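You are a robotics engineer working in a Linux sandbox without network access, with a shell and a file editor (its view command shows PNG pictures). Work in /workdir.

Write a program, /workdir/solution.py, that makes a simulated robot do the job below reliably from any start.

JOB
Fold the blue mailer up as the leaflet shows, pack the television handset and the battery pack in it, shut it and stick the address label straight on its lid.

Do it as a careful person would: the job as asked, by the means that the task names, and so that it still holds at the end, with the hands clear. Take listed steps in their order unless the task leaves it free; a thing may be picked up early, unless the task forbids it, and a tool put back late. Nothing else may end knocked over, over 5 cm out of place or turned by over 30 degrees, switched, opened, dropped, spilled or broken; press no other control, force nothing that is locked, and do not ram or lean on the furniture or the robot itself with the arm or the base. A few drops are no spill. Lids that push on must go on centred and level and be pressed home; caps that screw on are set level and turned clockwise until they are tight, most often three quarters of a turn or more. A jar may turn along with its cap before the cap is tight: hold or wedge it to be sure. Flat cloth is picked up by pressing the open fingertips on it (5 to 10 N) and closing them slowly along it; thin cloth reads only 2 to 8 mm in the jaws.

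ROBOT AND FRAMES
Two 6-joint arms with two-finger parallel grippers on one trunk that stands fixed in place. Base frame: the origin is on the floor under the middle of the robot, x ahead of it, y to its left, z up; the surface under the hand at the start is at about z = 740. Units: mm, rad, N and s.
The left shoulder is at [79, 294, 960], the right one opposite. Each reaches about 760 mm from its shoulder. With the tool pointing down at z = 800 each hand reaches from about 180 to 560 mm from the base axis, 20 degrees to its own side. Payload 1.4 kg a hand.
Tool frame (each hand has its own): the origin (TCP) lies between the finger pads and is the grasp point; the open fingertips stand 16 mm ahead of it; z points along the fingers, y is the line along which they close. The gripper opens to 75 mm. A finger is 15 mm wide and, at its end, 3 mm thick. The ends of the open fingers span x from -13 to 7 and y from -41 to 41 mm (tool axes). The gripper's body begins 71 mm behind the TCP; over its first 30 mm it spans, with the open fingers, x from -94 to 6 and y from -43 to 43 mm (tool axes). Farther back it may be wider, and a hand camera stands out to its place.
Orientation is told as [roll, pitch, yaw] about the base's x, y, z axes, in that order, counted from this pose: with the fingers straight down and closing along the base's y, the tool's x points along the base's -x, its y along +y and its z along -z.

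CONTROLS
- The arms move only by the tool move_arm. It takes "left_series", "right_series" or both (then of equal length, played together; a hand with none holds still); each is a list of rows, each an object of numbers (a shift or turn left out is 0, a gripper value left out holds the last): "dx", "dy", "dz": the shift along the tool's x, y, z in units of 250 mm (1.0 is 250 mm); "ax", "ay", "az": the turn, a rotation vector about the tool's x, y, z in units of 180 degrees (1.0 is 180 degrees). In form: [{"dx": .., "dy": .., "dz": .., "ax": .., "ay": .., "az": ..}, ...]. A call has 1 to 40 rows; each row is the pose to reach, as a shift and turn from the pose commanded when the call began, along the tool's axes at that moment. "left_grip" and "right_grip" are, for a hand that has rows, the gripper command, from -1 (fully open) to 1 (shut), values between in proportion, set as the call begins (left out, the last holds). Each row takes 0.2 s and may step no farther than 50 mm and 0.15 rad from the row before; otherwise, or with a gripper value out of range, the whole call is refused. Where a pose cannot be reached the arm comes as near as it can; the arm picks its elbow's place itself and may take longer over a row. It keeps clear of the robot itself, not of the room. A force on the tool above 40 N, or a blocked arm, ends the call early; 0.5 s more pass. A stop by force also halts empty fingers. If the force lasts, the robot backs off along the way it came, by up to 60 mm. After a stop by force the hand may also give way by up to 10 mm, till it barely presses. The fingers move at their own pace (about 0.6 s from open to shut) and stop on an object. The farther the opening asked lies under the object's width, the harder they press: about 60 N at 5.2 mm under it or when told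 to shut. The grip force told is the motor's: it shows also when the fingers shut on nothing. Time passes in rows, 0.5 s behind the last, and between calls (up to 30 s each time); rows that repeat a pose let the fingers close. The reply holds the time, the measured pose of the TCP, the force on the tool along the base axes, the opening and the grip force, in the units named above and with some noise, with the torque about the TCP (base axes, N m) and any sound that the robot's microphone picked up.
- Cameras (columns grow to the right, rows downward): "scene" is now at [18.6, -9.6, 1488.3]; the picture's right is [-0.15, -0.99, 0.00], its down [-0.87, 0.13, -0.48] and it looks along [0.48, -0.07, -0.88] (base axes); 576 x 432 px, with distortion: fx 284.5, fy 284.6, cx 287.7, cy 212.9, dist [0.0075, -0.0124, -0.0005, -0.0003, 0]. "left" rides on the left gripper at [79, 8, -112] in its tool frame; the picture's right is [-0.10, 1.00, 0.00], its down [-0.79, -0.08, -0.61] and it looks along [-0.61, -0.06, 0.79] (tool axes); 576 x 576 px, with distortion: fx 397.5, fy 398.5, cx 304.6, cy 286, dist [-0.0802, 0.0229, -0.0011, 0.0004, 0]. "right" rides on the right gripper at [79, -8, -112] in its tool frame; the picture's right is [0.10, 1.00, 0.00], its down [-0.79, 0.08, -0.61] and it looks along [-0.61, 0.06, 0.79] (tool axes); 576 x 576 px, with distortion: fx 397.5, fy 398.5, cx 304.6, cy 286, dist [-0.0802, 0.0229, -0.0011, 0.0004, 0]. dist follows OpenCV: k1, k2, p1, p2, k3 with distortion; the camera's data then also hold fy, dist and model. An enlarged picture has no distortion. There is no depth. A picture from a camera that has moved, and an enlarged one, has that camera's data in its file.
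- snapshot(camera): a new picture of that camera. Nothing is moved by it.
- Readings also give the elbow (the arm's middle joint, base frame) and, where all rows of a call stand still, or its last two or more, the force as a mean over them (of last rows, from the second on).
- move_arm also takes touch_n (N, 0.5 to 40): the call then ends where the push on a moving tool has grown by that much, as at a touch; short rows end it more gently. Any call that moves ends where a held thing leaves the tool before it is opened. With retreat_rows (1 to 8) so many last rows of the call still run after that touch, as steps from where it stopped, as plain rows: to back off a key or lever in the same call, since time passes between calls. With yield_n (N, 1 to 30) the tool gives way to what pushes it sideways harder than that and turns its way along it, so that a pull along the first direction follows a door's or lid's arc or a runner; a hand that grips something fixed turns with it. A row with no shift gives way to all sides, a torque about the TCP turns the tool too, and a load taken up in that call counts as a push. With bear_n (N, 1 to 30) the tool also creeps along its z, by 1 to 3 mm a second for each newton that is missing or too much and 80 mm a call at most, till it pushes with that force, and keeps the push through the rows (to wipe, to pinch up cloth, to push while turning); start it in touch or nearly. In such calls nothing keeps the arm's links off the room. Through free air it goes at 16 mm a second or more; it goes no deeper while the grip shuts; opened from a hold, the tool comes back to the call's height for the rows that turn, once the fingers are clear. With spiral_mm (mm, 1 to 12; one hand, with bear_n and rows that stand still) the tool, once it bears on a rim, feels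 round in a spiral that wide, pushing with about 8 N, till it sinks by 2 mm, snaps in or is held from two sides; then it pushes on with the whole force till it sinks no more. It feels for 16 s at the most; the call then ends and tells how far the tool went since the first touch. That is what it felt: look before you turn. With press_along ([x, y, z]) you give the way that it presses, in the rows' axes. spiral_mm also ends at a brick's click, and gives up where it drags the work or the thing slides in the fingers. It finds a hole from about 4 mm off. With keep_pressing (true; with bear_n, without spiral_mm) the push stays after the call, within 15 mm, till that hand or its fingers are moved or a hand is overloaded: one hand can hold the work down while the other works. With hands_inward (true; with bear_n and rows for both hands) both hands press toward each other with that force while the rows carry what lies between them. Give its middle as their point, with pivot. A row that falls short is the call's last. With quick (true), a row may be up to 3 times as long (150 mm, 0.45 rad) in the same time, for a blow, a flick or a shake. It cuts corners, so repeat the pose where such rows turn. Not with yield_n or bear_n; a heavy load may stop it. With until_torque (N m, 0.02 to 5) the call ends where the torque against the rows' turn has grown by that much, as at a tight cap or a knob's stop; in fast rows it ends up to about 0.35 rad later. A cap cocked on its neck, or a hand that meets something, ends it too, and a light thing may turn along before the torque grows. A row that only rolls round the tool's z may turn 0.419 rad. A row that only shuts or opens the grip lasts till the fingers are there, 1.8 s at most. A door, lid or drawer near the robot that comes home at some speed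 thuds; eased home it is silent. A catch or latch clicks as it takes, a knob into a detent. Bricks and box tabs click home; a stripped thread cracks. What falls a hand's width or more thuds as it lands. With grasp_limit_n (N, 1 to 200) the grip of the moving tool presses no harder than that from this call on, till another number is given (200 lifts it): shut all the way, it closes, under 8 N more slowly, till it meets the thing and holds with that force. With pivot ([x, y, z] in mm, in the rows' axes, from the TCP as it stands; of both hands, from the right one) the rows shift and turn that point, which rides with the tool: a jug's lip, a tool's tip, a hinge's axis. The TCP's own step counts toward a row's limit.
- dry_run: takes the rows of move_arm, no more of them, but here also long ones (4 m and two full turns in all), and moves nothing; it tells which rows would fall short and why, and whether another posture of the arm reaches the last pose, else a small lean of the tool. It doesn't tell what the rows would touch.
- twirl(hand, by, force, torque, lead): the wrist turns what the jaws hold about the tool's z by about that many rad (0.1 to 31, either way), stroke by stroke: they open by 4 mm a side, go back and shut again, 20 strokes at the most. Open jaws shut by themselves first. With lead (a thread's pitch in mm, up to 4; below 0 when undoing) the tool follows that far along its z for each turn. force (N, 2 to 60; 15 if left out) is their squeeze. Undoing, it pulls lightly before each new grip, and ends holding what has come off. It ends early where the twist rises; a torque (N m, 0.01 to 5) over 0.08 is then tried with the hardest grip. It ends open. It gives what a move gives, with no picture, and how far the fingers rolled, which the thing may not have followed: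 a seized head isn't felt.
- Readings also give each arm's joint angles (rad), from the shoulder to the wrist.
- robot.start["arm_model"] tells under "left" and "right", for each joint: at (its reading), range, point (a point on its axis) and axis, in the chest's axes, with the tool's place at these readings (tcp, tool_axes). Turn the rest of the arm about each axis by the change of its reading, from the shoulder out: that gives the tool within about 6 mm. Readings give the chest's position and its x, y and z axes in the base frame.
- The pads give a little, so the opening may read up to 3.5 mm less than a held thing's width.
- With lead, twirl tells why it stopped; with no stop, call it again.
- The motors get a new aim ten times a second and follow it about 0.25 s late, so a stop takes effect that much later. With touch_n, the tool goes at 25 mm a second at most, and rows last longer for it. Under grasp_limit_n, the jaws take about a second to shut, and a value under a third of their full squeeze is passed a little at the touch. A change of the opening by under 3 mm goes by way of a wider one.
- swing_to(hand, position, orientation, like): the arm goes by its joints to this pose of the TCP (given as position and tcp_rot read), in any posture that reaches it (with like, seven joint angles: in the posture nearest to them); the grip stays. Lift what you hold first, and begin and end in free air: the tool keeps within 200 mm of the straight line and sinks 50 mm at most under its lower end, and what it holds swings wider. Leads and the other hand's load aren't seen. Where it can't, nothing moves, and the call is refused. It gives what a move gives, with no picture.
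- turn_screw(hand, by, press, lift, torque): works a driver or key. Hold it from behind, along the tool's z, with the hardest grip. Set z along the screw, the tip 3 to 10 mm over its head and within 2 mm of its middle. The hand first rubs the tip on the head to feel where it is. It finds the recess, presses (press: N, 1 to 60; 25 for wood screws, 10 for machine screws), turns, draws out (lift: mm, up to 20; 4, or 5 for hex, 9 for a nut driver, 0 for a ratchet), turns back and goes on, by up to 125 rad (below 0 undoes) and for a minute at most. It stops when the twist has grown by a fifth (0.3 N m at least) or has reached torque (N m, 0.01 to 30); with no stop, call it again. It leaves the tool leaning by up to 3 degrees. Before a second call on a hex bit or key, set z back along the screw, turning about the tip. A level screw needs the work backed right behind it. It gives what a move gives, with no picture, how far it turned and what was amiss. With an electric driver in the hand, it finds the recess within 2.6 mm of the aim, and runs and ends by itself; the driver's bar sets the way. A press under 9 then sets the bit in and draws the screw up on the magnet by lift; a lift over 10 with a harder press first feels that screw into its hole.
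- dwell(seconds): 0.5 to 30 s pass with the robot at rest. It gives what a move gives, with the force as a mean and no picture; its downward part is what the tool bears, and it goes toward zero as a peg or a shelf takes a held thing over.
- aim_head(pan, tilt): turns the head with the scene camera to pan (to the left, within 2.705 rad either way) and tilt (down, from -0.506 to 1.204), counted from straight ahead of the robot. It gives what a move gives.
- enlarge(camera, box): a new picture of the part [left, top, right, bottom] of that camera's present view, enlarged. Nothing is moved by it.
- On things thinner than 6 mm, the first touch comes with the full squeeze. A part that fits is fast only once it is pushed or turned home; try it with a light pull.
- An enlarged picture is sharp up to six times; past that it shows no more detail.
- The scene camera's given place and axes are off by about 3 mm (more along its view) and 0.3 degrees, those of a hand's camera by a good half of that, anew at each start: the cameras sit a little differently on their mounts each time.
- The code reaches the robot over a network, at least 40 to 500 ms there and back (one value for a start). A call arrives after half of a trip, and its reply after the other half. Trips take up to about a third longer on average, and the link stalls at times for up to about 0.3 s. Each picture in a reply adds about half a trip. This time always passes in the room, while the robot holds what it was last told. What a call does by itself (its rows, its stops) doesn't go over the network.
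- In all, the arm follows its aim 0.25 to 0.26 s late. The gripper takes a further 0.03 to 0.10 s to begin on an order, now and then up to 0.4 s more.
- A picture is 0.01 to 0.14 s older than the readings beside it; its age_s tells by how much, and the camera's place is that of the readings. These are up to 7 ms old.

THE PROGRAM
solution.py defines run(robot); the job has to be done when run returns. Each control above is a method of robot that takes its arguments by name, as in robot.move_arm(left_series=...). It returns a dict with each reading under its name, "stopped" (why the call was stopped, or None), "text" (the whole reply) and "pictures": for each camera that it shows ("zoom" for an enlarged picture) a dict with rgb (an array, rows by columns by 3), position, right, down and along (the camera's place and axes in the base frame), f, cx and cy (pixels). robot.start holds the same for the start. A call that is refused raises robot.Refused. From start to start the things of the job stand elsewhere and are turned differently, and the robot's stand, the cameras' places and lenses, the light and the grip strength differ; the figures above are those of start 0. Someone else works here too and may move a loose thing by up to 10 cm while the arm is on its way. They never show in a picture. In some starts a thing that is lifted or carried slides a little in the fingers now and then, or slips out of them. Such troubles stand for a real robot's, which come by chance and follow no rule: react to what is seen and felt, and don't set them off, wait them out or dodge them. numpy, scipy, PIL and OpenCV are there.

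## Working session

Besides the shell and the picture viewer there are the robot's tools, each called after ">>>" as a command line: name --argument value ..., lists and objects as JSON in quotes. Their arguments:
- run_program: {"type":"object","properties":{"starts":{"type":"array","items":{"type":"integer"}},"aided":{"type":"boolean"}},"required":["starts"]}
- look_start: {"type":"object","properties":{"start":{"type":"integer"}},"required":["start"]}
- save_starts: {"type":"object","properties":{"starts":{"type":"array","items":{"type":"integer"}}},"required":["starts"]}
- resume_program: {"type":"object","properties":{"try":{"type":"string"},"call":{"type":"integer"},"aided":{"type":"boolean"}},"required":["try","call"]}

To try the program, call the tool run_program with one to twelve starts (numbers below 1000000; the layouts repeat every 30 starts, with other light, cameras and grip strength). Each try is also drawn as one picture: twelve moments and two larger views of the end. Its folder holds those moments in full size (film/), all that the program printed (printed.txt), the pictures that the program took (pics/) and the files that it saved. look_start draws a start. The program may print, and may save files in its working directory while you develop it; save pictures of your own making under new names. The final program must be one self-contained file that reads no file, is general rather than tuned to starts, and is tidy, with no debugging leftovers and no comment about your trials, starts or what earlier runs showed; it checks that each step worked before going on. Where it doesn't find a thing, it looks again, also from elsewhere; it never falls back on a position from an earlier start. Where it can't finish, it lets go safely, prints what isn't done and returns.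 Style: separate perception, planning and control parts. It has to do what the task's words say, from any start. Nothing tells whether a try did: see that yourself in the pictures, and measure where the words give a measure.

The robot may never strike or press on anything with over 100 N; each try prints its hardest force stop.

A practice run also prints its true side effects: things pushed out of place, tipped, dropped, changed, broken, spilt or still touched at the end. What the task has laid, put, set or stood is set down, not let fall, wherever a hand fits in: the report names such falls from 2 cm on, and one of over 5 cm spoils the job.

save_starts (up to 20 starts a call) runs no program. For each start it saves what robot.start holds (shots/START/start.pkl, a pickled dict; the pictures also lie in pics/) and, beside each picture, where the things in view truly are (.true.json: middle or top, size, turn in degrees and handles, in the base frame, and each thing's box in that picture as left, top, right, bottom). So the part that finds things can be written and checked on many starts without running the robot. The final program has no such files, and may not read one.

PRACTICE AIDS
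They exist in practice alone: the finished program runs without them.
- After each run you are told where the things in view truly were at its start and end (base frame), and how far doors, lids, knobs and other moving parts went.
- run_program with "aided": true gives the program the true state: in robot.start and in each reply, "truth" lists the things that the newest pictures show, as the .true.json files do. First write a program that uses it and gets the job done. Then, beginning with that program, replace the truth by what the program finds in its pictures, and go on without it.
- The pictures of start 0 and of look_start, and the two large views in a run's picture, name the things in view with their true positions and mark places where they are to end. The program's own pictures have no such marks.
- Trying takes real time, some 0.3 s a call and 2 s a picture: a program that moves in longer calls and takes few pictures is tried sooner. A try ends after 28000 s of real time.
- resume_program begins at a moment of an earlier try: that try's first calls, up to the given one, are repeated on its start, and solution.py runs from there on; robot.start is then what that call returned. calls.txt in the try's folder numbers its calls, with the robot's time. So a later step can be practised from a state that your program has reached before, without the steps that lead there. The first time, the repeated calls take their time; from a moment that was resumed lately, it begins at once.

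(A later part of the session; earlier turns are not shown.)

>>> run_program --starts '[0,1,2,3,4,5,6,8,11,17]' --aided true

```text
start 0: the program ran to its end; ended at 970 s after 473 calls; force stops 0; side effects: none; picture: runs/084_start0/film.png
truly, at the start (base frame, mm): blue mailer middle [384.0, -11.0, 741.0], turned -67.0 degrees; television handset middle [396.0, 305.0, 749.0], turned 27.0 degrees; blue mailer inside top [388.0, -10.0, 743.0], turned -67.0 degrees; battery pack middle [649.0, 237.0, 748.0], turned 107.0 degrees; address label middle [371.0, -361.0, 815.0], turned -59.0 degrees; blue mailer left inner wall middle [307.0, 169.0, 741.0], turned to 0.0 degrees (shut 90.0, open 0.0); blue mailer right front ear middle [354.0, -153.0, 741.0], turned to -0.0 degrees (shut 90.0, open 0.0); blue mailer left wall top middle [320.0, 139.0, 741.0], turned to 0.0 degrees (shut 90.0, open 0.0); blue mailer front wall middle [307.0, -44.0, 741.0], turned to 0.0 degrees (shut 90.0, open 0.0); blue mailer left outer wall middle [334.0, 107.0, 741.0], turned to -0.0 degrees (shut 90.0, open 0.0); blue mailer left back ear middle [414.0, 131.0, 741.0], turned to 0.0 degrees (shut 90.0, open 0.0); blue mailer right outer wall middle [435.0, -130.0, 741.0], turned to -0.0 degrees (shut 90.0, open 0.0); blue mailer right wall top middle [448.0, -161.0, 741.0], turned to 0.0 degrees (shut 90.0, open 0.0); blue mailer left front ear middle [261.0, 65.0, 741.0], turned to -0.0 degrees (shut 90.0, open 0.0); blue mailer left lid wing middle [496.0, 155.0, 741.0], turned to 0.0 degrees (shut 90.0, open 0.0); blue mailer right inner wall middle [461.0, -192.0, 741.0], turned to 0.0 degrees (shut 90.0, open 0.0)
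truly, at the end (base frame, mm): blue mailer middle [397.0, 76.0, 741.0], turned -89.0 degrees; television handset middle [416.0, 65.0, 752.0], turned -86.0 degrees; blue mailer inside top [401.0, 76.0, 743.0], turned -89.0 degrees; battery pack middle [648.0, 239.0, 748.0], turned 105.0 degrees; address label middle [371.0, -361.0, 815.0], turned -59.0 degrees; blue mailer left lid wing middle [484.0, 188.0, 846.0], turned to 1.4 degrees (shut 90.0, open 0.0); blue mailer right wall top middle [400.0, -19.0, 803.0], turned to 76.2 degrees (shut 90.0, open 0.0); blue mailer right lid wing middle [484.0, -30.0, 851.0], turned to 20.4 degrees (shut 90.0, open 0.0); blue mailer right outer wall middle [400.0, -23.0, 772.0], turned to 89.6 degrees (shut 90.0, open 0.0); blue mailer right front ear middle [366.0, -20.0, 773.0], turned to 89.4 degrees (shut 90.0, open 0.0); blue mailer right inner wall middle [400.0, -15.0, 774.0], turned to 102.9 degrees (shut 90.0, open 0.0); blue mailer right back ear middle [434.0, -18.0, 773.0], turned to 89.4 degrees (shut 90.0, open 0.0); blue mailer left back ear middle [429.0, 172.0, 773.0], turned to 89.4 degrees (shut 90.0, open 0.0); label feeder middle [406.0, -340.0, 777.0], turned -59.0 degrees; blue mailer lid middle [487.0, 78.0, 846.0], turned to -26.9 degrees (shut 90.0, open 0.0); blue mailer back wall middle [455.0, 77.0, 772.0], turned to 83.5 degrees (shut 90.0, open 0.0)
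truly, parts that move: blue mailer left inner wall turns from 90 (shut) to 0 (open) degrees: 0 at the start, 0 to 110.4 on the way, 97.9 at the end; blue mailer right front ear turns from 90 (shut) to 0 (open) degrees: -0 at the start, -8.8 to 149.7 on the way, 89.4 at the end; blue mailer left wall top turns from 90 (shut) to 0 (open) degrees: 0 at the start, 0 to 88.3 on the way, 81.4 at the end; blue mailer front wall turns from 90 (shut) to 0 (open) degrees: 0 at the start, 0 to 139.1 on the way, 83.5 at the end; blue mailer left outer wall turns from 90 (shut) to 0 (open) degrees: -0 at the start, -0.1 to 91.9 on the way, 89.5 at the end; blue mailer left back ear turns from 90 (shut) to 0 (open) degrees: 0 at the start, -8.8 to 149 on the way, 89.4 at the end; blue mailer right outer wall turns from 90 (shut) to 0 (open) degrees: -0 at the start, -0.1 to 92.1 on the way, 89.6 at the end; blue mailer right wall top turns from 90 (shut) to 0 (open) degrees: 0 at the start, 0 to 82 on the way, 76.2 at the end
ck flat 70
ck 82 82
ck 98 98
ck 124 124
ck 140 140
ck 151 151
ck 175 175
ck 186 186
ck 210 210
ck 226 226
ck 257 257
ck 273 273
ck 306 306
ck 316 316
Trying to pack the television handset: the television handset is no longer where it was.
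ck 328 328
Trying to pack the television handset: the television handset is no longer where it was.
ck 340 340
Trying to pack the television handset: the television handset is no longer where it was.
ck 352 352
Trying to pack the television handset: the television handset is no longer where it was.
ck 364 364
ck 381 381
Trying to pack the battery pack: the battery pack is no longer where it was.
ck 395 395
Trying to pack the battery pack: the battery pack is no longer where it was.
ck 419 419
Trying to pack the battery pack: the battery pack is no longer where it was.
ck 443 443
Trying to pack the battery pack: the left hand does not reach [647. 229. 767.].
Trying again: the left hand does not reach [634. 238. 795.].
Trying again: the left hand does not reach [631. 238. 791.].
Trying again: the left hand does not reach [618. 240. 767.].
Trying again: the left hand does not reach [613. 241. 758.].
Giving up, as the left hand does not reach [612. 241. 758.]. Not done: pack it, shut it, label it.

start 1: the program ran to its end; ended at 550 s after 219 calls; force stops 0; side effects: none; picture: runs/084_start1/film.png
truly, at the start (base frame, mm): blue mailer middle [341.0, -84.0, 741.0], turned -100.0 degrees; television handset middle [296.0, 227.0, 749.0], turned 150.0 degrees; blue mailer inside top [345.0, -85.0, 743.0], turned -100.0 degrees; battery pack middle [430.0, 250.0, 748.0], turned -5.0 degrees; address label middle [335.0, -378.0, 815.0], turned -108.0 degrees; blue mailer left front ear middle [279.0, 47.0, 741.0], turned to -0.0 degrees (shut 90.0, open 0.0); blue mailer right outer wall middle [319.0, -211.0, 741.0], turned to -0.0 degrees (shut 90.0, open 0.0); blue mailer right front ear middle [239.0, -187.0, 741.0], turned to -0.0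 degrees (shut 90.0, open 0.0); blue mailer front wall middle [258.0, -70.0, 741.0], turned to 0.0 degrees (shut 90.0, open 0.0); blue mailer right wall top middle [314.0, -245.0, 741.0], turned to 0.0 degrees (shut 90.0, open 0.0); blue mailer left outer wall middle [362.0, 43.0, 741.0], turned to -0.0 degrees (shut 90.0, open 0.0); blue mailer left wall top middle [368.0, 76.0, 741.0], turned to 0.0 degrees (shut 90.0, open 0.0); blue mailer left inner wall middle [373.0, 109.0, 741.0], turned to 0.0 degrees (shut 90.0, open 0.0); blue mailer right back ear middle [403.0, -215.0, 741.0], turned to 0.0 degrees (shut 90.0, open 0.0); blue mailer back wall middle [424.0, -98.0, 741.0], turned to -0.0 degrees (shut 90.0, open 0.0); blue mailer right inner wall middle [308.0, -278.0, 741.0], turned to 0.0 degrees (shut 90.0, open 0.0)
truly, at the end (base frame, mm): blue mailer middle [413.0, 63.0, 742.0], turned -93.0 degrees; television handset middle [351.0, 372.0, 749.0], turned -178.0 degrees; blue mailer inside top [417.0, 62.0, 743.0], turned -93.0 degrees; battery pack middle [487.0, 371.0, 748.0], turned 0.0 degrees; address label middle [335.0, -378.0, 815.0], turned -108.0 degrees; label feeder middle [374.0, -391.0, 777.0], turned -108.0 degrees; blue mailer left front ear middle [348.0, 185.0, 764.0], turned to 0.1 degrees (shut 90.0, open 0.0); blue mailer left inner wall middle [425.0, 258.0, 742.0], turned to 0.1 degrees (shut 90.0, open 0.0); blue mailer left wall top middle [423.0, 225.0, 742.0], turned to 0.4 degrees (shut 90.0, open 0.0); blue mailer left outer wall middle [420.0, 191.0, 741.0], turned to -0.0 degrees (shut 90.0, open 0.0); blue mailer left lid wing middle [523.0, 165.0, 839.0], turned to 0.1 degrees (shut 90.0, open 0.0); blue mailer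 left back ear middle [485.0, 177.0, 769.0], turned to -11.4 degrees (shut 90.0, open 0.0); blue mailer right inner wall middle [401.0, -133.0, 742.0], turned to -0.0 degrees (shut 90.0, open 0.0); blue mailer front wall middle [340.0, 67.0, 765.0], turned to 51.7 degrees (shut 90.0, open 0.0); blue mailer right front ear middle [334.0, -52.0, 764.0], turned to 0.1 degrees (shut 90.0, open 0.0); blue mailer right wall top middle [403.0, -100.0, 742.0], turned to 0.3 degrees (shut 90.0, open 0.0)
truly, parts that move: blue mailer left front ear turns from 90 (shut) to 0 (open) degrees: -0 at the start, -0 to 0.1 on the way, 0.1 at the end; blue mailer right outer wall turns from 90 (shut) to 0 (open) degrees: -0 at the start, -0.1 to 0.9 on the way, -0 at the end; blue mailer right front ear turns from 90 (shut) to 0 (open) degrees: -0 at the start, -0 to 0.1 on the way, 0.1 at the end; blue mailer front wall turns from 90 (shut) to 0 (open) degrees: 0 at the start, 0 to 76.2 on the way, 51.7 at the end; blue mailer right wall top turns from 90 (shut) to 0 (open) degrees: 0 at the start, 0 to 0.6 on the way, 0.3 at the end; blue mailer left outer wall turns from 90 (shut) to 0 (open) degrees: -0 at the start, -0 to 0.3 on the way, -0 at the end; blue mailer left wall top turns from 90 (shut) to 0 (open) degrees: 0 at the start, -0.4 to 0.5 on the way, 0.4 at the end; blue mailer left inner wall turns from 90 (shut) to 0 (open) degrees: 0 at the start, 0 to 0.5 on the way, 0.1 at the end
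ck flat 74
ck 86 86
ck 102 102
ck 131 131
ck 147 147
ck 164 164
ck 177 177
ck 190 190
ck 203 203
ck 216 216
Giving up, as the attempts to fold the front wall failed. Not done: fold the tray, pack it, shut it, label it.

start 2: the program ran to its end; ended at 1308 s after 629 calls; force stops 0; side effects: none; picture: runs/084_start2/film.png
truly, at the start (base frame, mm): blue mailer middle [455.0, -18.0, 741.0], turned -78.0 degrees; television handset middle [390.0, 417.0, 749.0], turned -121.0 degrees; blue mailer inside top [459.0, -17.0, 743.0], turned -78.0 degrees; battery pack middle [581.0, 280.0, 748.0], turned 14.0 degrees; address label middle [475.0, -355.0, 815.0], turned -59.0 degrees; blue mailer front wall middle [373.0, -36.0, 741.0], turned to 0.0 degrees (shut 90.0, open 0.0); blue mailer right front ear middle [399.0, -152.0, 741.0], turned to -0.0 degrees (shut 90.0, open 0.0); blue mailer right outer wall middle [483.0, -144.0, 741.0], turned to -0.0 degrees (shut 90.0, open 0.0); blue mailer left front ear middle [349.0, 80.0, 741.0], turned to -0.0 degrees (shut 90.0, open 0.0); blue mailer right wall top middle [490.0, -177.0, 741.0], turned to 0.0 degrees (shut 90.0, open 0.0); blue mailer left inner wall middle [414.0, 174.0, 741.0], turned to 0.0 degrees (shut 90.0, open 0.0); blue mailer left wall top middle [421.0, 141.0, 741.0], turned to 0.0 degrees (shut 90.0, open 0.0); blue mailer left outer wall middle [428.0, 108.0, 741.0], turned to -0.0 degrees (shut 90.0, open 0.0); blue mailer right inner wall middle [497.0, -210.0, 741.0], turned to 0.0 degrees (shut 90.0, open 0.0); blue mailer back wall middle [538.0, 0.0, 741.0], turned to -0.0 degrees (shut 90.0, open 0.0); blue mailer right back ear middle [562.0, -116.0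, 741.0], turned to 0.0 degrees (shut 90.0, open 0.0)
truly, at the end (base frame, mm): blue mailer middle [391.0, -27.0, 741.0], turned -61.0 degrees; address label middle [402.0, -42.0, 802.0], turned -61.0 degrees; blue mailer right front ear middle [407.0, -127.0, 773.0], turned to 89.4 degrees (shut 90.0, open 0.0); blue mailer right wall top middle [437.0, -111.0, 803.0], turned to 83.9 degrees (shut 90.0, open 0.0); blue mailer left wall top middle [345.0, 56.0, 803.0], turned to 83.9 degrees (shut 90.0, open 0.0); label feeder middle [510.0, -335.0, 777.0], turned -59.0 degrees; blue mailer left outer wall middle [343.0, 59.0, 772.0], turned to 89.6 degrees (shut 90.0, open 0.0); blue mailer right outer wall middle [438.0, -113.0, 772.0], turned to 89.6 degrees (shut 90.0, open 0.0); blue mailer front wall middle [340.0, -55.0, 772.0], turned to 83.4 degrees (shut 90.0, open 0.0); blue mailer right lid wing middle [433.0, -101.0, 778.0], turned to 95.7 degrees (shut 90.0, open 0.0); blue mailer right inner wall middle [435.0, -107.0, 773.0], turned to 95.3 degrees (shut 90.0, open 0.0); blue mailer tuck flap middle [346.0, -52.0, 771.0], turned to 87.7 degrees (shut 90.0, open 0.0); blue mailer left inner wall middle [347.0, 53.0, 773.0], turned to 95.4 degrees (shut 90.0, open 0.0); blue mailer left lid wing middle [350.0, 49.0, 778.0], turned to 91.1 degrees (shut 90.0, open 0.0); blue mailer left front ear middle [315.0, 40.0, 773.0], turned to 89.4 degrees (shut 90.0, open 0.0); blue mailer lid middle [391.0, -27.0, 800.0], turned to 91.7 degrees (shut 90.0, open 0.0)
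truly, parts that move: blue mailer front wall turns from 90 (shut) to 0 (open) degrees: 0 at the start, -0.4 to 138.6 on the way, 83.4 at the end; blue mailer right front ear turns from 90 (shut) to 0 (open) degrees: -0 at the start, -7.7 to 150.6 on the way, 89.4 at the end; blue mailer right outer wall turns from 90 (shut) to 0 (open) degrees: -0 at the start, -0.1 to 91 on the way, 89.6 at the end; blue mailer left front ear turns from 90 (shut) to 0 (open) degrees: -0 at the start, -7.7 to 148.9 on the way, 89.4 at the end; blue mailer right wall top turns from 90 (shut) to 0 (open) degrees: 0 at the start, 0 to 90.3 on the way, 83.9 at the end; blue mailer left inner wall turns from 90 (shut) to 0 (open) degrees: 0 at the start, 0 to 109.7 on the way, 95.4 at the end; blue mailer left wall top turns from 90 (shut) to 0 (open) degrees: 0 at the start, 0 to 88.3 on the way, 83.9 at the end; blue mailer left outer wall turns from 90 (shut) to 0 (open) degrees: -0 at the start, -0.1 to 91.7 on the way, 89.6 at the end
ck flat 66
ck 78 78
ck 94 94
ck 123 123
ck 139 139
ck 156 156
ck 167 167
ck 191 191
ck 202 202
ck 226 226
ck 242 242
ck 272 272
ck 302 302
ck 312 312
ck 328 328
ck 349 349
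ck 366 366
ck 383 383
ck 402 402
ck 418 418
ck 431 431
ck 440 440
ck 466 466
ck 479 479
ck 498 498
ck 513 513
ck 528 528
ck 540 540
ck 565 565
Trying to rub the label down: the robot refused: it found no way there; nothing moved.
ck 577 577
Trying to rub the label down: a hand could not follow its way.
ck 590 590
Trying to rub the label down: the robot refused: it found no way there; nothing moved.
ck 602 602
Trying to rub the label down: stopped in row 21 (left hand): the arm was blocked (hand on the other arm); the commanded pose is now the measured one.
ck 611 611
Trying to rub the label down: a hand could not follow its way.
ck 624 624
Giving up, as the attempts to rub the label down failed. Not done: label it.

start 3: the program ran to its end; ended at 1074 s after 503 calls; force stops 0; side effects: none; picture: runs/084_start3/film.png
truly, at the start (base frame, mm): blue mailer middle [293.0, -43.0, 741.0], turned -99.0 degrees; television handset middle [328.0, 278.0, 749.0], turned 74.0 degrees; blue mailer inside top [297.0, -44.0, 743.0], turned -99.0 degrees; battery pack middle [427.0, 212.0, 748.0], turned -49.0 degrees; address label middle [296.0, -366.0, 815.0], turned -75.0 degrees; blue mailer right outer wall middle [272.0, -171.0, 741.0], turned to -0.0 degrees (shut 90.0, open 0.0); blue mailer right back ear middle [356.0, -174.0, 741.0], turned to 0.0 degrees (shut 90.0, open 0.0); blue mailer right wall top middle [267.0, -204.0, 741.0], turned to 0.0 degrees (shut 90.0, open 0.0); blue mailer left wall top middle [320.0, 117.0, 741.0], turned to 0.0 degrees (shut 90.0, open 0.0); blue mailer left outer wall middle [314.0, 84.0, 741.0], turned to -0.0 degrees (shut 90.0, open 0.0); blue mailer left inner wall middle [325.0, 150.0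, 741.0], turned to 0.0 degrees (shut 90.0, open 0.0); blue mailer back wall middle [377.0, -57.0, 741.0], turned to -0.0 degrees (shut 90.0, open 0.0); blue mailer right inner wall middle [261.0, -237.0, 741.0], turned to 0.0 degrees (shut 90.0, open 0.0); blue mailer right front ear middle [192.0, -147.0, 741.0], turned to -0.0 degrees (shut 90.0, open 0.0); blue mailer left back ear middle [395.0, 60.0, 741.0], turned to 0.0 degrees (shut 90.0, open 0.0); blue mailer left front ear middle [231.0, 87.0, 741.0], turned to -0.0 degrees (shut 90.0, open 0.0)
truly, at the end (base frame, mm): blue mailer middle [406.0, 60.0, 741.0], turned -92.0 degrees; television handset middle [428.0, 58.0, 752.0], turned -91.0 degrees; blue mailer inside top [410.0, 60.0, 743.0], turned -92.0 degrees; battery pack middle [414.0, 384.0, 748.0], turned 19.0 degrees; address label middle [296.0, -366.0, 815.0], turned -75.0 degrees; label feeder middle [335.0, -355.0, 777.0], turned -75.0 degrees; blue mailer left wall top middle [409.0, 156.0, 803.0], turned to 81.7 degrees (shut 90.0, open 0.0); blue mailer left front ear middle [375.0, 156.0, 773.0], turned to 89.4 degrees (shut 90.0, open 0.0); blue mailer left outer wall middle [409.0, 159.0, 772.0], turned to 89.5 degrees (shut 90.0, open 0.0); blue mailer left inner wall middle [409.0, 152.0, 774.0], turned to 97.6 degrees (shut 90.0, open 0.0); blue mailer left lid wing middle [502.0, 167.0, 844.0], turned to 0.1 degrees (shut 90.0, open 0.0); blue mailer front wall middle [349.0, 62.0, 772.0], turned to 83.6 degrees (shut 90.0, open 0.0); blue mailer right wall top middle [404.0, -35.0, 803.0], turned to 79.3 degrees (shut 90.0, open 0.0); blue mailer right front ear middle [370.0, -34.0, 773.0], turned to 89.4 degrees (shut 90.0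, open 0.0); blue mailer lid middle [499.0, 58.0, 844.0], turned to -30.9 degrees (shut 90.0, open 0.0); blue mailer right lid wing middle [489.0, -49.0, 850.0], turned to 24.8 degrees (shut 90.0, open 0.0)
truly, parts that move: blue mailer right outer wall turns from 90 (shut) to 0 (open) degrees: -0 at the start, -0.1 to 91.4 on the way, 89.6 at the end; blue mailer right back ear turns from 90 (shut) to 0 (open) degrees: 0 at the start, -27.9 to 149.3 on the way, 89.4 at the end; blue mailer right wall top turns from 90 (shut) to 0 (open) degrees: 0 at the start, 0 to 90.4 on the way, 79.3 at the end; blue mailer left wall top turns from 90 (shut) to 0 (open) degrees: 0 at the start, 0 to 88.9 on the way, 81.7 at the end; blue mailer left outer wall turns from 90 (shut) to 0 (open) degrees: -0 at the start, -0.1 to 91.6 on the way, 89.5 at the end; blue mailer left inner wall turns from 90 (shut) to 0 (open) degrees: 0 at the start, 0 to 107.5 on the way, 97.6 at the end; blue mailer back wall turns from 90 (shut) to 0 (open) degrees: -0 at the start, -0 to 146.4 on the way, 83.6 at the end; blue mailer right inner wall turns from 90 (shut) to 0 (open) degrees: 0 at the start, 0 to 110.7 on the way, 99.9 at the end
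ck flat 76
ck 92 92
ck 108 108
ck 137 137
ck 153 153
ck 170 170
ck 183 183
ck 194 194
ck 218 218
ck 229 229
ck 253 253
ck 269 269
ck 300 300
ck 311 311
ck 331 331
ck 347 347
ck 379 379
ck 389 389
ck 406 406
Trying to pack the battery pack: the fingers missed the battery pack.
ck 424 424
Trying to pack the battery pack: the fingers missed the battery pack.
ck 442 442
Trying to pack the battery pack: the fingers missed the battery pack.
ck 460 460
Trying to pack the battery pack: the fingers missed the battery pack.
ck 482 482
Trying to pack the battery pack: the fingers missed the battery pack.
ck 500 500
Giving up, as the attempts to pack the battery pack failed. Not done: pack it, shut it, label it.

start 4: the program ran to its end; ended at 1184 s after 484 calls; force stops 0; side effects: none; picture: runs/084_start4/film.png
truly, at the start (base frame, mm): blue mailer middle [416.0, -128.0, 742.0], turned 134.0 degrees; television handset middle [252.0, 123.0, 749.0], turned -55.0 degrees; blue mailer inside top [413.0, -131.0, 743.0], turned 134.0 degrees; battery pack middle [431.0, 110.0, 748.0], turned 4.0 degrees; address label middle [372.0, -452.0, 815.0], turned -86.0 degrees; blue mailer right inner wall middle [279.0, 13.0, 742.0], turned to 0.0 degrees (shut 90.0, open 0.0); blue mailer right wall top middle [302.0, -11.0, 742.0], turned to 0.0 degrees (shut 90.0, open 0.0); blue mailer lid middle [295.0, -245.0, 742.0], turned to 0.0 degrees (shut 90.0, open 0.0); blue mailer left lid wing middle [371.0, -324.0, 742.0], turned to -0.0 degrees (shut 90.0, open 0.0); blue mailer right outer wall middle [326.0, -36.0, 742.0], turned to -0.0 degrees (shut 90.0, open 0.0); blue mailer tuck flap middle [238.0, -300.0, 742.0], turned to 0.0 degrees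 (shut 90.0, open 0.0); blue mailer back wall middle [355.0, -187.0, 742.0], turned to -0.0 degrees (shut 90.0, open 0.0); blue mailer right front ear middle [393.0, 15.0, 742.0], turned to -0.0 degrees (shut 90.0, open 0.0); blue mailer right back ear middle [273.0, -101.0, 742.0], turned to -0.0 degrees (shut 90.0, open 0.0); blue mailer left back ear middle [439.0, -272.0, 742.0], turned to -0.0 degrees (shut 90.0, open 0.0); blue mailer right lid wing middle [219.0, -167.0, 742.0], turned to -0.0 degrees (shut 90.0, open 0.0)
truly, at the end (base frame, mm): blue mailer middle [406.0, 75.0, 741.0], turned -92.0 degrees; television handset middle [425.0, 67.0, 752.0], turned -91.0 degrees; blue mailer inside top [410.0, 75.0, 743.0], turned -92.0 degrees; battery pack middle [469.0, 430.0, 748.0], turned 9.0 degrees; address label middle [372.0, -452.0, 815.0], turned -86.0 degrees; blue mailer left wall top middle [409.0, 170.0, 803.0], turned to 80.0 degrees (shut 90.0, open 0.0); label feeder middle [413.0, -449.0, 777.0], turned -86.0 degrees; blue mailer left front ear middle [376.0, 171.0, 773.0], turned to 89.4 degrees (shut 90.0, open 0.0); blue mailer left outer wall middle [410.0, 173.0, 772.0], turned to 89.6 degrees (shut 90.0, open 0.0); blue mailer left inner wall middle [409.0, 166.0, 774.0], turned to 99.2 degrees (shut 90.0, open 0.0); blue mailer left lid wing middle [505.0, 181.0, 843.0], turned to 0.3 degrees (shut 90.0, open 0.0); blue mailer front wall middle [349.0, 77.0, 772.0], turned to 83.6 degrees (shut 90.0, open 0.0); blue mailer right wall top middle [403.0, -21.0, 803.0], turned to 80.3 degrees (shut 90.0, open 0.0); blue mailer lid middle [501.0, 71.0, 842.0], turned to -33.8 degrees (shut 90.0, open 0.0); blue mailer right front ear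 middle [369.0, -19.0, 773.0], turned to 89.4 degrees (shut 90.0, open 0.0); blue mailer right lid wing middle [492.0, -37.0, 847.0], turned to 18.2 degrees (shut 90.0, open 0.0)
truly, parts that move: blue mailer right inner wall turns from 90 (shut) to 0 (open) degrees: 0 at the start, 0 to 110.4 on the way, 99 at the end; blue mailer right wall top turns from 90 (shut) to 0 (open) degrees: 0 at the start, 0 to 90.4 on the way, 80.3 at the end; blue mailer lid turns from 90 (shut) to 0 (open) degrees: 0 at the start, -60 to 5.7 on the way, -33.8 at the end; blue mailer left lid wing turns from 90 (shut) to 0 (open) degrees: -0 at the start, -0 to 0.6 on the way, 0.3 at the end; blue mailer right outer wall turns from 90 (shut) to 0 (open) degrees: -0 at the start, -0.1 to 91.3 on the way, 89.6 at the end; blue mailer tuck flap turns from 90 (shut) to 0 (open) degrees: 0 at the start, 0 to 0.7 on the way, 0.4 at the end; blue mailer back wall turns from 90 (shut) to 0 (open) degrees: -0 at the start, -0 to 146.1 on the way, 83.6 at the end; blue mailer right front ear turns from 90 (shut) to 0 (open) degrees: -0 at the start, -10.5 to 148.9 on the way, 89.4 at the end
ck flat 118
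ck 130 130
ck 146 146
ck 171 171
ck 187 187
ck 204 204
ck 215 215
ck 239 239
ck 250 250
ck 274 274
ck 290 290
ck 321 321
ck 330 330
ck 346 346
ck 374 374
ck 391 391
Trying to pack the battery pack: the fingers missed the battery pack.
ck 409 409
Trying to pack the battery pack: the fingers missed the battery pack.
ck 427 427
Trying to pack the battery pack: the fingers missed the battery pack.
ck 445 445
Trying to pack the battery pack: the fingers missed the battery pack.
ck 463 463
Trying to pack the battery pack: the fingers missed the battery pack.
ck 481 481
Giving up, as the attempts to pack the battery pack failed. Not done: pack it, shut it, label it.

start 5: the program ran to its end; ended at 554 s after 276 calls; force stops 1, the hardest at 40 N; side effects: none; picture: runs/084_start5/film.png
truly, at the start (base frame, mm): blue mailer middle [468.0, -110.0, 741.0], turned -124.0 degrees; television handset middle [547.0, 149.0, 749.0], turned 46.0 degrees; blue mailer inside top [471.0, -112.0, 743.0], turned -124.0 degrees; battery pack middle [434.0, 173.0, 748.0], turned 87.0 degrees; address label middle [402.0, -470.0, 815.0], turned -95.0 degrees; blue mailer right front ear middle [332.0, -162.0, 741.0], turned to -0.0 degrees (shut 90.0, open 0.0); blue mailer right outer wall middle [395.0, -217.0, 741.0], turned to -0.0 degrees (shut 90.0, open 0.0); blue mailer right wall top middle [376.0, -245.0, 741.0], turned to 0.0 degrees (shut 90.0, open 0.0); blue mailer right inner wall middle [357.0, -272.0, 741.0], turned to 0.0 degrees (shut 90.0, open 0.0); blue mailer front wall middle [398.0, -63.0, 741.0], turned to 0.0 degrees (shut 90.0, open 0.0); blue mailer right back ear middle [470.0, -255.0, 741.0], turned to 0.0 degrees (shut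 90.0, open 0.0); blue mailer back wall middle [538.0, -158.0, 741.0], turned to -0.0 degrees (shut 90.0, open 0.0); blue mailer right lid wing middle [545.0, -295.0, 741.0], turned to 0.0 degrees (shut 90.0, open 0.0); blue mailer left front ear middle [466.0, 35.0, 741.0], turned to -0.0 degrees (shut 90.0, open 0.0); blue mailer lid middle [606.0, -204.0, 741.0], turned to -0.0 degrees (shut 90.0, open 0.0); blue mailer left outer wall middle [540.0, -4.0, 741.0], turned to -0.0 degrees (shut 90.0, open 0.0)
truly, at the end (base frame, mm): blue mailer middle [403.0, 80.0, 742.0], turned -88.0 degrees; television handset middle [315.0, 383.0, 749.0], turned 1.0 degrees; blue mailer inside top [407.0, 80.0, 743.0], turned -88.0 degrees; battery pack middle [464.0, 388.0, 748.0], turned 92.0 degrees; address label middle [402.0, -470.0, 815.0], turned -95.0 degrees; blue mailer left front ear middle [342.0, 197.0, 770.0], turned to -0.4 degrees (shut 90.0, open 0.0); blue mailer left inner wall middle [397.0, 276.0, 742.0], turned to -0.0 degrees (shut 90.0, open 0.0); blue mailer left wall top middle [398.0, 243.0, 742.0], turned to 0.6 degrees (shut 90.0, open 0.0); label feeder middle [443.0, -474.0, 777.0], turned -95.0 degrees; blue mailer left outer wall middle [399.0, 209.0, 742.0], turned to 0.0 degrees (shut 90.0, open 0.0); blue mailer left lid wing middle [500.0, 192.0, 841.0], turned to 0.2 degrees (shut 90.0, open 0.0); blue mailer left back ear middle [463.0, 200.0, 769.0], turned to -9.8 degrees (shut 90.0, open 0.0); blue mailer front wall middle [345.0, 78.0, 772.0], turned to 83.3 degrees (shut 90.0, open 0.0); blue mailer right inner wall middle [409.0, -116.0, 742.0], turned to -0.0 degrees (shut 90.0, open 0.0); blue mailer right front ear middle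 [349.0, -40.0, 770.0], turned to -0.4 degrees (shut 90.0, open 0.0); blue mailer right wall top middle [408.0, -83.0, 742.0], turned to 0.8 degrees (shut 90.0, open 0.0)
truly, parts that move: blue mailer right front ear turns from 90 (shut) to 0 (open) degrees: -0 at the start, -10.8 to 0.2 on the way, -0.4 at the end; blue mailer right outer wall turns from 90 (shut) to 0 (open) degrees: -0 at the start, -0.1 to 0.8 on the way, -0 at the end; blue mailer right wall top turns from 90 (shut) to 0 (open) degrees: 0 at the start, 0 to 0.9 on the way, 0.8 at the end; blue mailer right inner wall turns from 90 (shut) to 0 (open) degrees: 0 at the start, 0 to 0 on the way, -0 at the end; blue mailer front wall turns from 90 (shut) to 0 (open) degrees: 0 at the start, 0 to 140.1 on the way, 83.3 at the end; blue mailer right back ear turns from 90 (shut) to 0 (open) degrees: 0 at the start, -22.3 to 0.1 on the way, -9.8 at the end; blue mailer back wall turns from 90 (shut) to 0 (open) degrees: -0 at the start, -0 to 144.4 on the way, 79.1 at the end; blue mailer right lid wing turns from 90 (shut) to 0 (open) degrees: 0 at the start, 0 to 67.6 on the way, 24.7 at the end
Trying again: the left hand does not reach [504. 146. 855.].
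Trying again: stopped in row 21 (left hand): the force on the tool passed its limit at 40 N (the readings are from after the stop); the commanded pose is now the measured one.
ck flat 108
ck 124 124
ck 140 140
Trying again: stopped in row 15 (left hand): the arm was blocked; the commanded pose is now the measured one.
ck 172 172
ck 188 188
ck 205 205
ck 218 218
Trying to free the left back ear: stopped in row 2 (left hand): the arm was blocked; the commanded pose is now the measured one.
ck 229 229
Trying to free the left back ear: stopped in row 2 (left hand): the arm was blocked; the commanded pose is now the measured one.
ck 240 240
Trying to free the left back ear: stopped in row 2 (left hand): the arm was blocked; the commanded pose is now the measured one.
ck 251 251
Trying to free the left back ear: stopped in row 4 (left hand): the arm was blocked; the commanded pose is now the measured one.
ck 262 262
Trying to free the left back ear: stopped in row 2 (left hand): the arm was blocked; the commanded pose is now the measured one.
ck 273 273
Giving up, as the attempts to free the left back ear failed. Not done: fold the tray, pack it, shut it, label it.

start 6: the program ran to its end; ended at 821 s after 368 calls; force stops 0; side effects: none; picture: runs/084_start6/film.png
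truly, at the start (base frame, mm): blue mailer middle [367.0, 11.0, 741.0], turned -106.0 degrees; television handset middle [347.0, 368.0, 749.0], turned 106.0 degrees; blue mailer inside top [371.0, 10.0, 743.0], turned -106.0 degrees; battery pack middle [528.0, 411.0, 748.0], turned -6.0 degrees; address label middle [429.0, -281.0, 815.0], turned -106.0 degrees; blue mailer right outer wall middle [332.0, -113.0, 741.0], turned to -0.0 degrees (shut 90.0, open 0.0); blue mailer right wall top middle [323.0, -146.0, 741.0], turned to 0.0 degrees (shut 90.0, open 0.0); blue mailer left front ear middle [319.0, 148.0, 741.0], turned to -0.0 degrees (shut 90.0, open 0.0); blue mailer right front ear middle [255.0, -81.0, 741.0], turned to -0.0 degrees (shut 90.0, open 0.0); blue mailer left wall top middle [410.0, 168.0, 741.0], turned to 0.0 degrees (shut 90.0, open 0.0); blue mailer left inner wall middle [419.0, 200.0, 741.0], turned to 0.0 degrees (shut 90.0, open 0.0); blue mailer right inner wall middle [314.0, -178.0, 741.0], turned to 0.0 degrees (shut 90.0, open 0.0); blue mailer left outer wall middle [401.0, 135.0, 741.0], turned to -0.0 degrees (shut 90.0, open 0.0); blue mailer right back ear middle [415.0, -126.0, 741.0], turned to 0.0 degrees (shut 90.0, open 0.0); blue mailer front wall middle [286.0, 34.0, 741.0], turned to 0.0 degrees (shut 90.0, open 0.0); blue mailer back wall middle [448.0, -12.0, 741.0], turned to -0.0 degrees (shut 90.0, open 0.0)
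truly, at the end (base frame, mm): blue mailer middle [403.0, 74.0, 741.0], turned -90.0 degrees; television handset middle [426.0, 69.0, 752.0], turned 93.0 degrees; blue mailer inside top [407.0, 74.0, 743.0], turned -90.0 degrees; battery pack middle [528.0, 411.0, 748.0], turned -6.0 degrees; address label middle [429.0, -281.0, 815.0], turned -106.0 degrees; blue mailer left wall top middle [403.0, 170.0, 803.0], turned to 79.7 degrees (shut 90.0, open 0.0); blue mailer left front ear middle [370.0, 169.0, 773.0], turned to 89.4 degrees (shut 90.0, open 0.0); label feeder middle [467.0, -292.0, 777.0], turned -106.0 degrees; blue mailer left outer wall middle [403.0, 173.0, 772.0], turned to 89.6 degrees (shut 90.0, open 0.0); blue mailer left inner wall middle [403.0, 166.0, 774.0], turned to 99.5 degrees (shut 90.0, open 0.0); blue mailer left lid wing middle [499.0, 184.0, 842.0], turned to 0.1 degrees (shut 90.0, open 0.0); blue mailer left back ear middle [437.0, 169.0, 773.0], turned to 89.6 degrees (shut 90.0, open 0.0); blue mailer front wall middle [346.0, 74.0, 772.0], turned to 83.7 degrees (shut 90.0, open 0.0); blue mailer lid middle [499.0, 74.0, 842.0], turned to -33.1 degrees (shut 90.0, open 0.0); blue mailer right wall top middle [403.0, -21.0, 803.0], turned to 80.0 degrees (shut 90.0, open 0.0); blue mailer right front ear middle [370.0, -21.0, 773.0], turned to 89.4 degrees (shut 90.0, open 0.0)
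truly, parts that move: blue mailer right outer wall turns from 90 (shut) to 0 (open) degrees: -0 at the start, -0.1 to 91.5 on the way, 89.6 at the end; blue mailer right wall top turns from 90 (shut) to 0 (open) degrees: 0 at the start, 0 to 88.4 on the way, 80 at the end; blue mailer left front ear turns from 90 (shut) to 0 (open) degrees: -0 at the start, -10.8 to 149.9 on the way, 89.4 at the end; blue mailer right front ear turns from 90 (shut) to 0 (open) degrees: -0 at the start, -10.8 to 149.8 on the way, 89.4 at the end; blue mailer left wall top turns from 90 (shut) to 0 (open) degrees: 0 at the start, 0 to 89 on the way, 79.7 at the end; blue mailer left inner wall turns from 90 (shut) to 0 (open) degrees: 0 at the start, 0 to 111 on the way, 99.5 at the end; blue mailer right inner wall turns from 90 (shut) to 0 (open) degrees: 0 at the start, 0 to 110.9 on the way, 99.2 at the end; blue mailer left outer wall turns from 90 (shut) to 0 (open) degrees: -0 at the start, -0.1 to 91.7 on the way, 89.6 at the end
ck flat 69
ck 81 81
ck 97 97
ck 126 126
ck 142 142
ck 153 153
ck 177 177
ck 188 188
ck 212 212
ck 228 228
ck 259 259
ck 269 269
ck 285 285
ck 311 311
Trying to pack the television handset: stopped in row 10 (left hand): the held thing left the tool; the commanded pose is now the measured one.
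ck 328 328
ck 345 345
Trying to pack the battery pack: the battery pack is no longer where it was.
Trying again: the left hand does not reach [508. 405. 870.].
Trying again: the left hand does not reach [509. 405. 872.].
Trying again: the left hand does not reach [521. 414. 875.].
Trying again: the left hand does not reach [522. 414. 875.].
Giving up, as the left hand does not reach [511. 406. 875.]. Not done: pack it, shut it, label it.

start 8: the program ran to its end; ended at 989 s after 430 calls; force stops 0; side effects: none; picture: runs/084_start8/film.png
truly, at the start (base frame, mm): blue mailer middle [360.0, 8.0, 741.0], turned -119.0 degrees; television handset middle [320.0, 468.0, 749.0], turned 167.0 degrees; blue mailer inside top [363.0, 6.0, 743.0], turned -119.0 degrees; battery pack middle [576.0, 234.0, 748.0], turned -147.0 degrees; address label middle [361.0, -296.0, 815.0], turned -107.0 degrees; blue mailer right front ear middle [229.0, -56.0, 741.0], turned to -0.0 degrees (shut 90.0, open 0.0); blue mailer right outer wall middle [297.0, -105.0, 741.0], turned to -0.0 degrees (shut 90.0, open 0.0); blue mailer right wall top middle [281.0, -135.0, 741.0], turned to 0.0 degrees (shut 90.0, open 0.0); blue mailer front wall middle [286.0, 49.0, 741.0], turned to 0.0 degrees (shut 90.0, open 0.0); blue mailer right inner wall middle [265.0, -164.0, 741.0], turned to 0.0 degrees (shut 90.0, open 0.0); blue mailer left front ear middle [344.0, 152.0, 741.0], turned to -0.0 degrees (shut 90.0, open 0.0); blue mailer right back ear middle [375.0, -136.0, 741.0], turned to 0.0 degrees (shut 90.0, open 0.0); blue mailer left wall top middle [439.0, 150.0, 741.0], turned to 0.0 degrees (shut 90.0, open 0.0); blue mailer back wall middle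 [434.0, -33.0, 741.0], turned to -0.0 degrees (shut 90.0, open 0.0); blue mailer left outer wall middle [422.0, 121.0, 741.0], turned to -0.0 degrees (shut 90.0, open 0.0); blue mailer left inner wall middle [455.0, 179.0, 741.0], turned to 0.0 degrees (shut 90.0, open 0.0)
truly, at the end (base frame, mm): blue mailer middle [401.0, 89.0, 741.0], turned -89.0 degrees; television handset middle [419.0, 87.0, 752.0], turned 91.0 degrees; blue mailer inside top [405.0, 89.0, 743.0], turned -89.0 degrees; battery pack middle [451.0, 421.0, 748.0], turned -166.0 degrees; address label middle [361.0, -296.0, 815.0], turned -107.0 degrees; label feeder middle [400.0, -308.0, 777.0], turned -107.0 degrees; blue mailer left wall top middle [399.0, 184.0, 803.0], turned to 79.3 degrees (shut 90.0, open 0.0); blue mailer left front ear middle [366.0, 183.0, 773.0], turned to 89.4 degrees (shut 90.0, open 0.0); blue mailer left outer wall middle [399.0, 187.0, 772.0], turned to 89.6 degrees (shut 90.0, open 0.0); blue mailer left inner wall middle [399.0, 180.0, 774.0], turned to 100.0 degrees (shut 90.0, open 0.0); blue mailer left lid wing middle [494.0, 199.0, 843.0], turned to 0.1 degrees (shut 90.0, open 0.0); blue mailer front wall middle [343.0, 88.0, 772.0], turned to 83.5 degrees (shut 90.0, open 0.0); blue mailer right wall top middle [402.0, -6.0, 803.0], turned to 80.0 degrees (shut 90.0, open 0.0); blue mailer right front ear middle [368.0, -7.0, 773.0], turned to 89.4 degrees (shut 90.0, open 0.0); blue mailer lid middle [495.0, 90.0, 842.0], turned to -33.6 degrees (shut 90.0, open 0.0); blue mailer right lid wing middle [490.0, -17.0, 849.0], turned to 24.6 degrees (shut 90.0, open 0.0)
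truly, parts that move: blue mailer right front ear turns from 90 (shut) to 0 (open) degrees: -0 at the start, -8.4 to 150.1 on the way, 89.4 at the end; blue mailer right outer wall turns from 90 (shut) to 0 (open) degrees: -0 at the start, -0.1 to 91.7 on the way, 89.6 at the end; blue mailer right wall top turns from 90 (shut) to 0 (open) degrees: 0 at the start, 0 to 90.5 on the way, 80 at the end; blue mailer front wall turns from 90 (shut) to 0 (open) degrees: 0 at the start, 0 to 138.9 on the way, 83.5 at the end; blue mailer right inner wall turns from 90 (shut) to 0 (open) degrees: 0 at the start, 0 to 110.1 on the way, 99.3 at the end; blue mailer left front ear turns from 90 (shut) to 0 (open) degrees: -0 at the start, -8.4 to 149.5 on the way, 89.4 at the end; blue mailer right back ear turns from 90 (shut) to 0 (open) degrees: 0 at the start, -27.9 to 148.5 on the way, 89.4 at the end; blue mailer left wall top turns from 90 (shut) to 0 (open) degrees: 0 at the start, 0 to 88.9 on the way, 79.3 at the end
ck flat 67
ck 83 83
ck 99 99
ck 127 127
ck 143 143
ck 160 160
ck 171 171
ck 195 195
ck 206 206
ck 230 230
ck 246 246
ck 272 272
ck 288 288
ck 320 320
ck 337 337
Trying to pack the battery pack: the fingers missed the battery pack.
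ck 355 355
Trying to pack the battery pack: the fingers missed the battery pack.
ck 373 373
Trying to pack the battery pack: the fingers missed the battery pack.
ck 391 391
Trying to pack the battery pack: the fingers missed the battery pack.
ck 409 409
Trying to pack the battery pack: the fingers missed the battery pack.
ck 427 427
Giving up, as the attempts to pack the battery pack failed. Not done: pack it, shut it, label it.

start 11: the program ran to its end; ended at 1004 s after 486 calls; force stops 0; side effects: none; picture: runs/084_start11/film.png
truly, at the start (base frame, mm): blue mailer middle [263.0, -158.0, 741.0], turned -75.0 degrees; television handset middle [308.0, 177.0, 749.0], turned -165.0 degrees; blue mailer inside top [267.0, -156.0, 743.0], turned -75.0 degrees; battery pack middle [457.0, 99.0, 748.0], turned -8.0 degrees; address label middle [383.0, -522.0, 815.0], turned -57.0 degrees; blue mailer left wall top middle [220.0, 0.0, 741.0], turned to 0.0 degrees (shut 90.0, open 0.0); blue mailer left back ear middle [311.0, -21.0, 741.0], turned to 0.0 degrees (shut 90.0, open 0.0); blue mailer left inner wall middle [211.0, 32.0, 741.0], turned to 0.0 degrees (shut 90.0, open 0.0); blue mailer left outer wall middle [229.0, -33.0, 741.0], turned to -0.0 degrees (shut 90.0, open 0.0); blue mailer right outer wall middle [297.0, -282.0, 741.0], turned to -0.0 degrees (shut 90.0, open 0.0); blue mailer right wall top middle [306.0, -315.0, 741.0], turned to 0.0 degrees (shut 90.0, open 0.0); blue mailer right front ear middle [214.0, -294.0, 741.0], turned to -0.0 degrees (shut 90.0, open 0.0); blue mailer right inner wall middle [315.0, -347.0, 741.0], turned to 0.0 degrees (shut 90.0, open 0.0); blue mailer left lid wing middle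 [396.0, -8.0, 741.0], turned to 0.0 degrees (shut 90.0, open 0.0); blue mailer right back ear middle [374.0, -250.0, 741.0], turned to 0.0 degrees (shut 90.0, open 0.0); blue mailer left front ear middle [151.0, -65.0, 741.0], turned to -0.0 degrees (shut 90.0, open 0.0)
truly, at the end (base frame, mm): blue mailer middle [409.0, 81.0, 741.0], turned -89.0 degrees; television handset middle [426.0, 74.0, 752.0], turned 92.0 degrees; blue mailer inside top [413.0, 81.0, 743.0], turned -89.0 degrees; battery pack middle [465.0, 421.0, 748.0], turned 15.0 degrees; address label middle [383.0, -522.0, 815.0], turned -57.0 degrees; blue mailer left wall top middle [407.0, 176.0, 803.0], turned to 80.0 degrees (shut 90.0, open 0.0); blue mailer left front ear middle [374.0, 175.0, 773.0], turned to 89.4 degrees (shut 90.0, open 0.0); blue mailer left outer wall middle [407.0, 179.0, 772.0], turned to 89.6 degrees (shut 90.0, open 0.0); blue mailer left inner wall middle [407.0, 172.0, 774.0], turned to 99.3 degrees (shut 90.0, open 0.0); blue mailer left lid wing middle [501.0, 192.0, 843.0], turned to 0.1 degrees (shut 90.0, open 0.0); label feeder middle [416.0, -500.0, 777.0], turned -57.0 degrees; blue mailer front wall middle [352.0, 79.0, 772.0], turned to 83.4 degrees (shut 90.0, open 0.0); blue mailer lid middle [503.0, 83.0, 843.0], turned to -32.6 degrees (shut 90.0, open 0.0); blue mailer right wall top middle [411.0, -15.0, 803.0], turned to 80.3 degrees (shut 90.0, open 0.0); blue mailer right front ear middle [377.0, -15.0, 773.0], turned to 89.4 degrees (shut 90.0, open 0.0); blue mailer tuck flap middle [553.0, 84.0, 904.0], turned to 0.0 degrees (shut 90.0, open 0.0)
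truly, parts that move: blue mailer left wall top turns from 90 (shut) to 0 (open) degrees: 0 at the start, 0 to 88 on the way, 80 at the end; blue mailer left back ear turns from 90 (shut) to 0 (open) degrees: 0 at the start, -8.5 to 148.6 on the way, 89.4 at the end; blue mailer left inner wall turns from 90 (shut) to 0 (open) degrees: 0 at the start, 0 to 110.4 on the way, 99.3 at the end; blue mailer left outer wall turns from 90 (shut) to 0 (open) degrees: -0 at the start, -0.1 to 91.9 on the way, 89.6 at the end; blue mailer right outer wall turns from 90 (shut) to 0 (open) degrees: -0 at the start, -0.3 to 91.8 on the way, 89.6 at the end; blue mailer right wall top turns from 90 (shut) to 0 (open) degrees: 0 at the start, 0 to 87.8 on the way, 80.3 at the end; blue mailer right front ear turns from 90 (shut) to 0 (open) degrees: -0 at the start, -10 to 149.6 on the way, 89.4 at the end; blue mailer right inner wall turns from 90 (shut) to 0 (open) degrees: 0 at the start, 0 to 113 on the way, 98.9 at the end
ck flat 78
ck 90 90
ck 106 106
ck 135 135
ck 151 151
ck 162 162
ck 186 186
ck 197 197
ck 221 221
ck 237 237
ck 269 269
ck 299 299
ck 329 329
ck 339 339
ck 355 355
ck 376 376
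ck 393 393
Trying to pack the battery pack: the fingers missed the battery pack.
ck 411 411
Trying to pack the battery pack: the fingers missed the battery pack.
ck 429 429
Trying to pack the battery pack: the fingers missed the battery pack.
ck 447 447
Trying to pack the battery pack: the fingers missed the battery pack.
ck 465 465
Trying to pack the battery pack: the fingers missed the battery pack.
ck 483 483
Giving up, as the attempts to pack the battery pack failed. Not done: pack it, shut it, label it.

start 17: the program ran to its end; ended at 855 s after 405 calls; force stops 2, the hardest at 40 N; side effects: none; picture: runs/084_start17/film.png
truly, at the start (base frame, mm): blue mailer middle [448.0, -77.0, 741.0], turned 113.0 degrees; television handset middle [393.0, 498.0, 749.0], turned 137.0 degrees; blue mailer inside top [444.0, -79.0, 743.0], turned 113.0 degrees; battery pack middle [385.0, 361.0, 748.0], turned -93.0 degrees; address label middle [388.0, -365.0, 815.0], turned -69.0 degrees; blue mailer lid middle [293.0, -142.0, 741.0], turned to -0.0 degrees (shut 90.0, open 0.0); blue mailer back wall middle [370.0, -110.0, 741.0], turned to -0.0 degrees (shut 90.0, open 0.0); blue mailer right inner wall middle [372.0, 104.0, 741.0], turned to 0.0 degrees (shut 90.0, open 0.0); blue mailer right lid wing middle [251.0, -41.0, 741.0], turned to 0.0 degrees (shut 90.0, open 0.0); blue mailer right back ear middle [325.0, 0.0, 741.0], turned to 0.0 degrees (shut 90.0, open 0.0); blue mailer right wall top middle [385.0, 73.0, 741.0], turned to 0.0 degrees (shut 90.0, open 0.0); blue mailer tuck flap middle [220.0, -172.0, 741.0], turned to -0.0 degrees (shut 90.0, open 0.0); blue mailer left lid wing middle [335.0, -243.0, 741.0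], turned to 0.0 degrees (shut 90.0, open 0.0); blue mailer right outer wall middle [398.0, 42.0, 741.0], turned to -0.0 degrees (shut 90.0, open 0.0); blue mailer left back ear middle [417.0, -219.0, 741.0], turned to 0.0 degrees (shut 90.0, open 0.0); blue mailer right front ear middle [479.0, 64.0, 741.0], turned to -0.0 degrees (shut 90.0, open 0.0)
truly, at the end (base frame, mm): blue mailer middle [414.0, 77.0, 742.0], turned -97.0 degrees; television handset middle [393.0, 498.0, 749.0], turned 137.0 degrees; blue mailer inside top [418.0, 77.0, 743.0], turned -97.0 degrees; battery pack middle [312.0, 384.0, 748.0], turned -90.0 degrees; address label middle [388.0, -365.0, 815.0], turned -69.0 degrees; label feeder middle [426.0, -351.0, 777.0], turned -69.0 degrees; blue mailer left front ear middle [347.0, 205.0, 749.0], turned to 0.1 degrees (shut 90.0, open 0.0); blue mailer left inner wall middle [439.0, 272.0, 742.0], turned to 0.1 degrees (shut 90.0, open 0.0); blue mailer left wall top middle [434.0, 239.0, 742.0], turned to 0.8 degrees (shut 90.0, open 0.0); blue mailer left outer wall middle [430.0, 205.0, 741.0], turned to -0.0 degrees (shut 90.0, open 0.0); blue mailer right inner wall middle [389.0, -117.0, 742.0], turned to -0.1 degrees (shut 90.0, open 0.0); blue mailer front wall middle [331.0, 88.0, 749.0], turned to 14.6 degrees (shut 90.0, open 0.0); blue mailer right wall top middle [393.0, -84.0, 742.0], turned to 0.6 degrees (shut 90.0, open 0.0); blue mailer left back ear middle [495.0, 186.0, 768.0], turned to -2.9 degrees (shut 90.0, open 0.0); blue mailer right front ear middle [317.0, -30.0, 749.0], turned to 0.6 degrees (shut 90.0, open 0.0); blue mailer left lid wing middle [548.0, 170.0, 828.0], turned to 0.4 degrees (shut 90.0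, open 0.0)
truly, parts that move: blue mailer lid turns from 90 (shut) to 0 (open) degrees: -0 at the start, -62.7 to 14.3 on the way, -32.4 at the end; blue mailer back wall turns from 90 (shut) to 0 (open) degrees: -0 at the start, -0.1 to 140.2 on the way, 67.4 at the end; blue mailer right inner wall turns from 90 (shut) to 0 (open) degrees: 0 at the start, -0.1 to 0.2 on the way, -0.1 at the end; blue mailer right lid wing turns from 90 (shut) to 0 (open) degrees: 0 at the start, 0 to 58.8 on the way, 20.6 at the end; blue mailer right back ear turns from 90 (shut) to 0 (open) degrees: 0 at the start, -12.1 to 0.8 on the way, -2.9 at the end; blue mailer right wall top turns from 90 (shut) to 0 (open) degrees: 0 at the start, 0 to 1.3 on the way, 0.6 at the end; blue mailer tuck flap turns from 90 (shut) to 0 (open) degrees: -0 at the start, -0 to 0.6 on the way, 0.4 at the end; blue mailer left lid wing turns from 90 (shut) to 0 (open) degrees: 0 at the start, 0 to 0.5 on the way, 0.4 at the end
Trying again: stopped in row 3 (left hand): the force on the tool passed its limit at 40 N (the readings are from after the stop); the commanded pose is now the measured one.
ck flat 222
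ck 234 234
ck 250 250
ck 294 294
Trying to fold the back wall: stopped in row 5 (right hand): the arm was blocked; the commanded pose is now the measured one.
ck 332 332
ck 349 349
ck 376 376
Trying to fold the front wall: stopped in row 22 (right hand): the force on the tool passed its limit at 40 N (the readings are from after the stop); the commanded pose is now the measured one.
ck 392 392
Giving up, as the attempts to slide the blank failed. Not done: fold the tray, pack it, shut it, label it.
```

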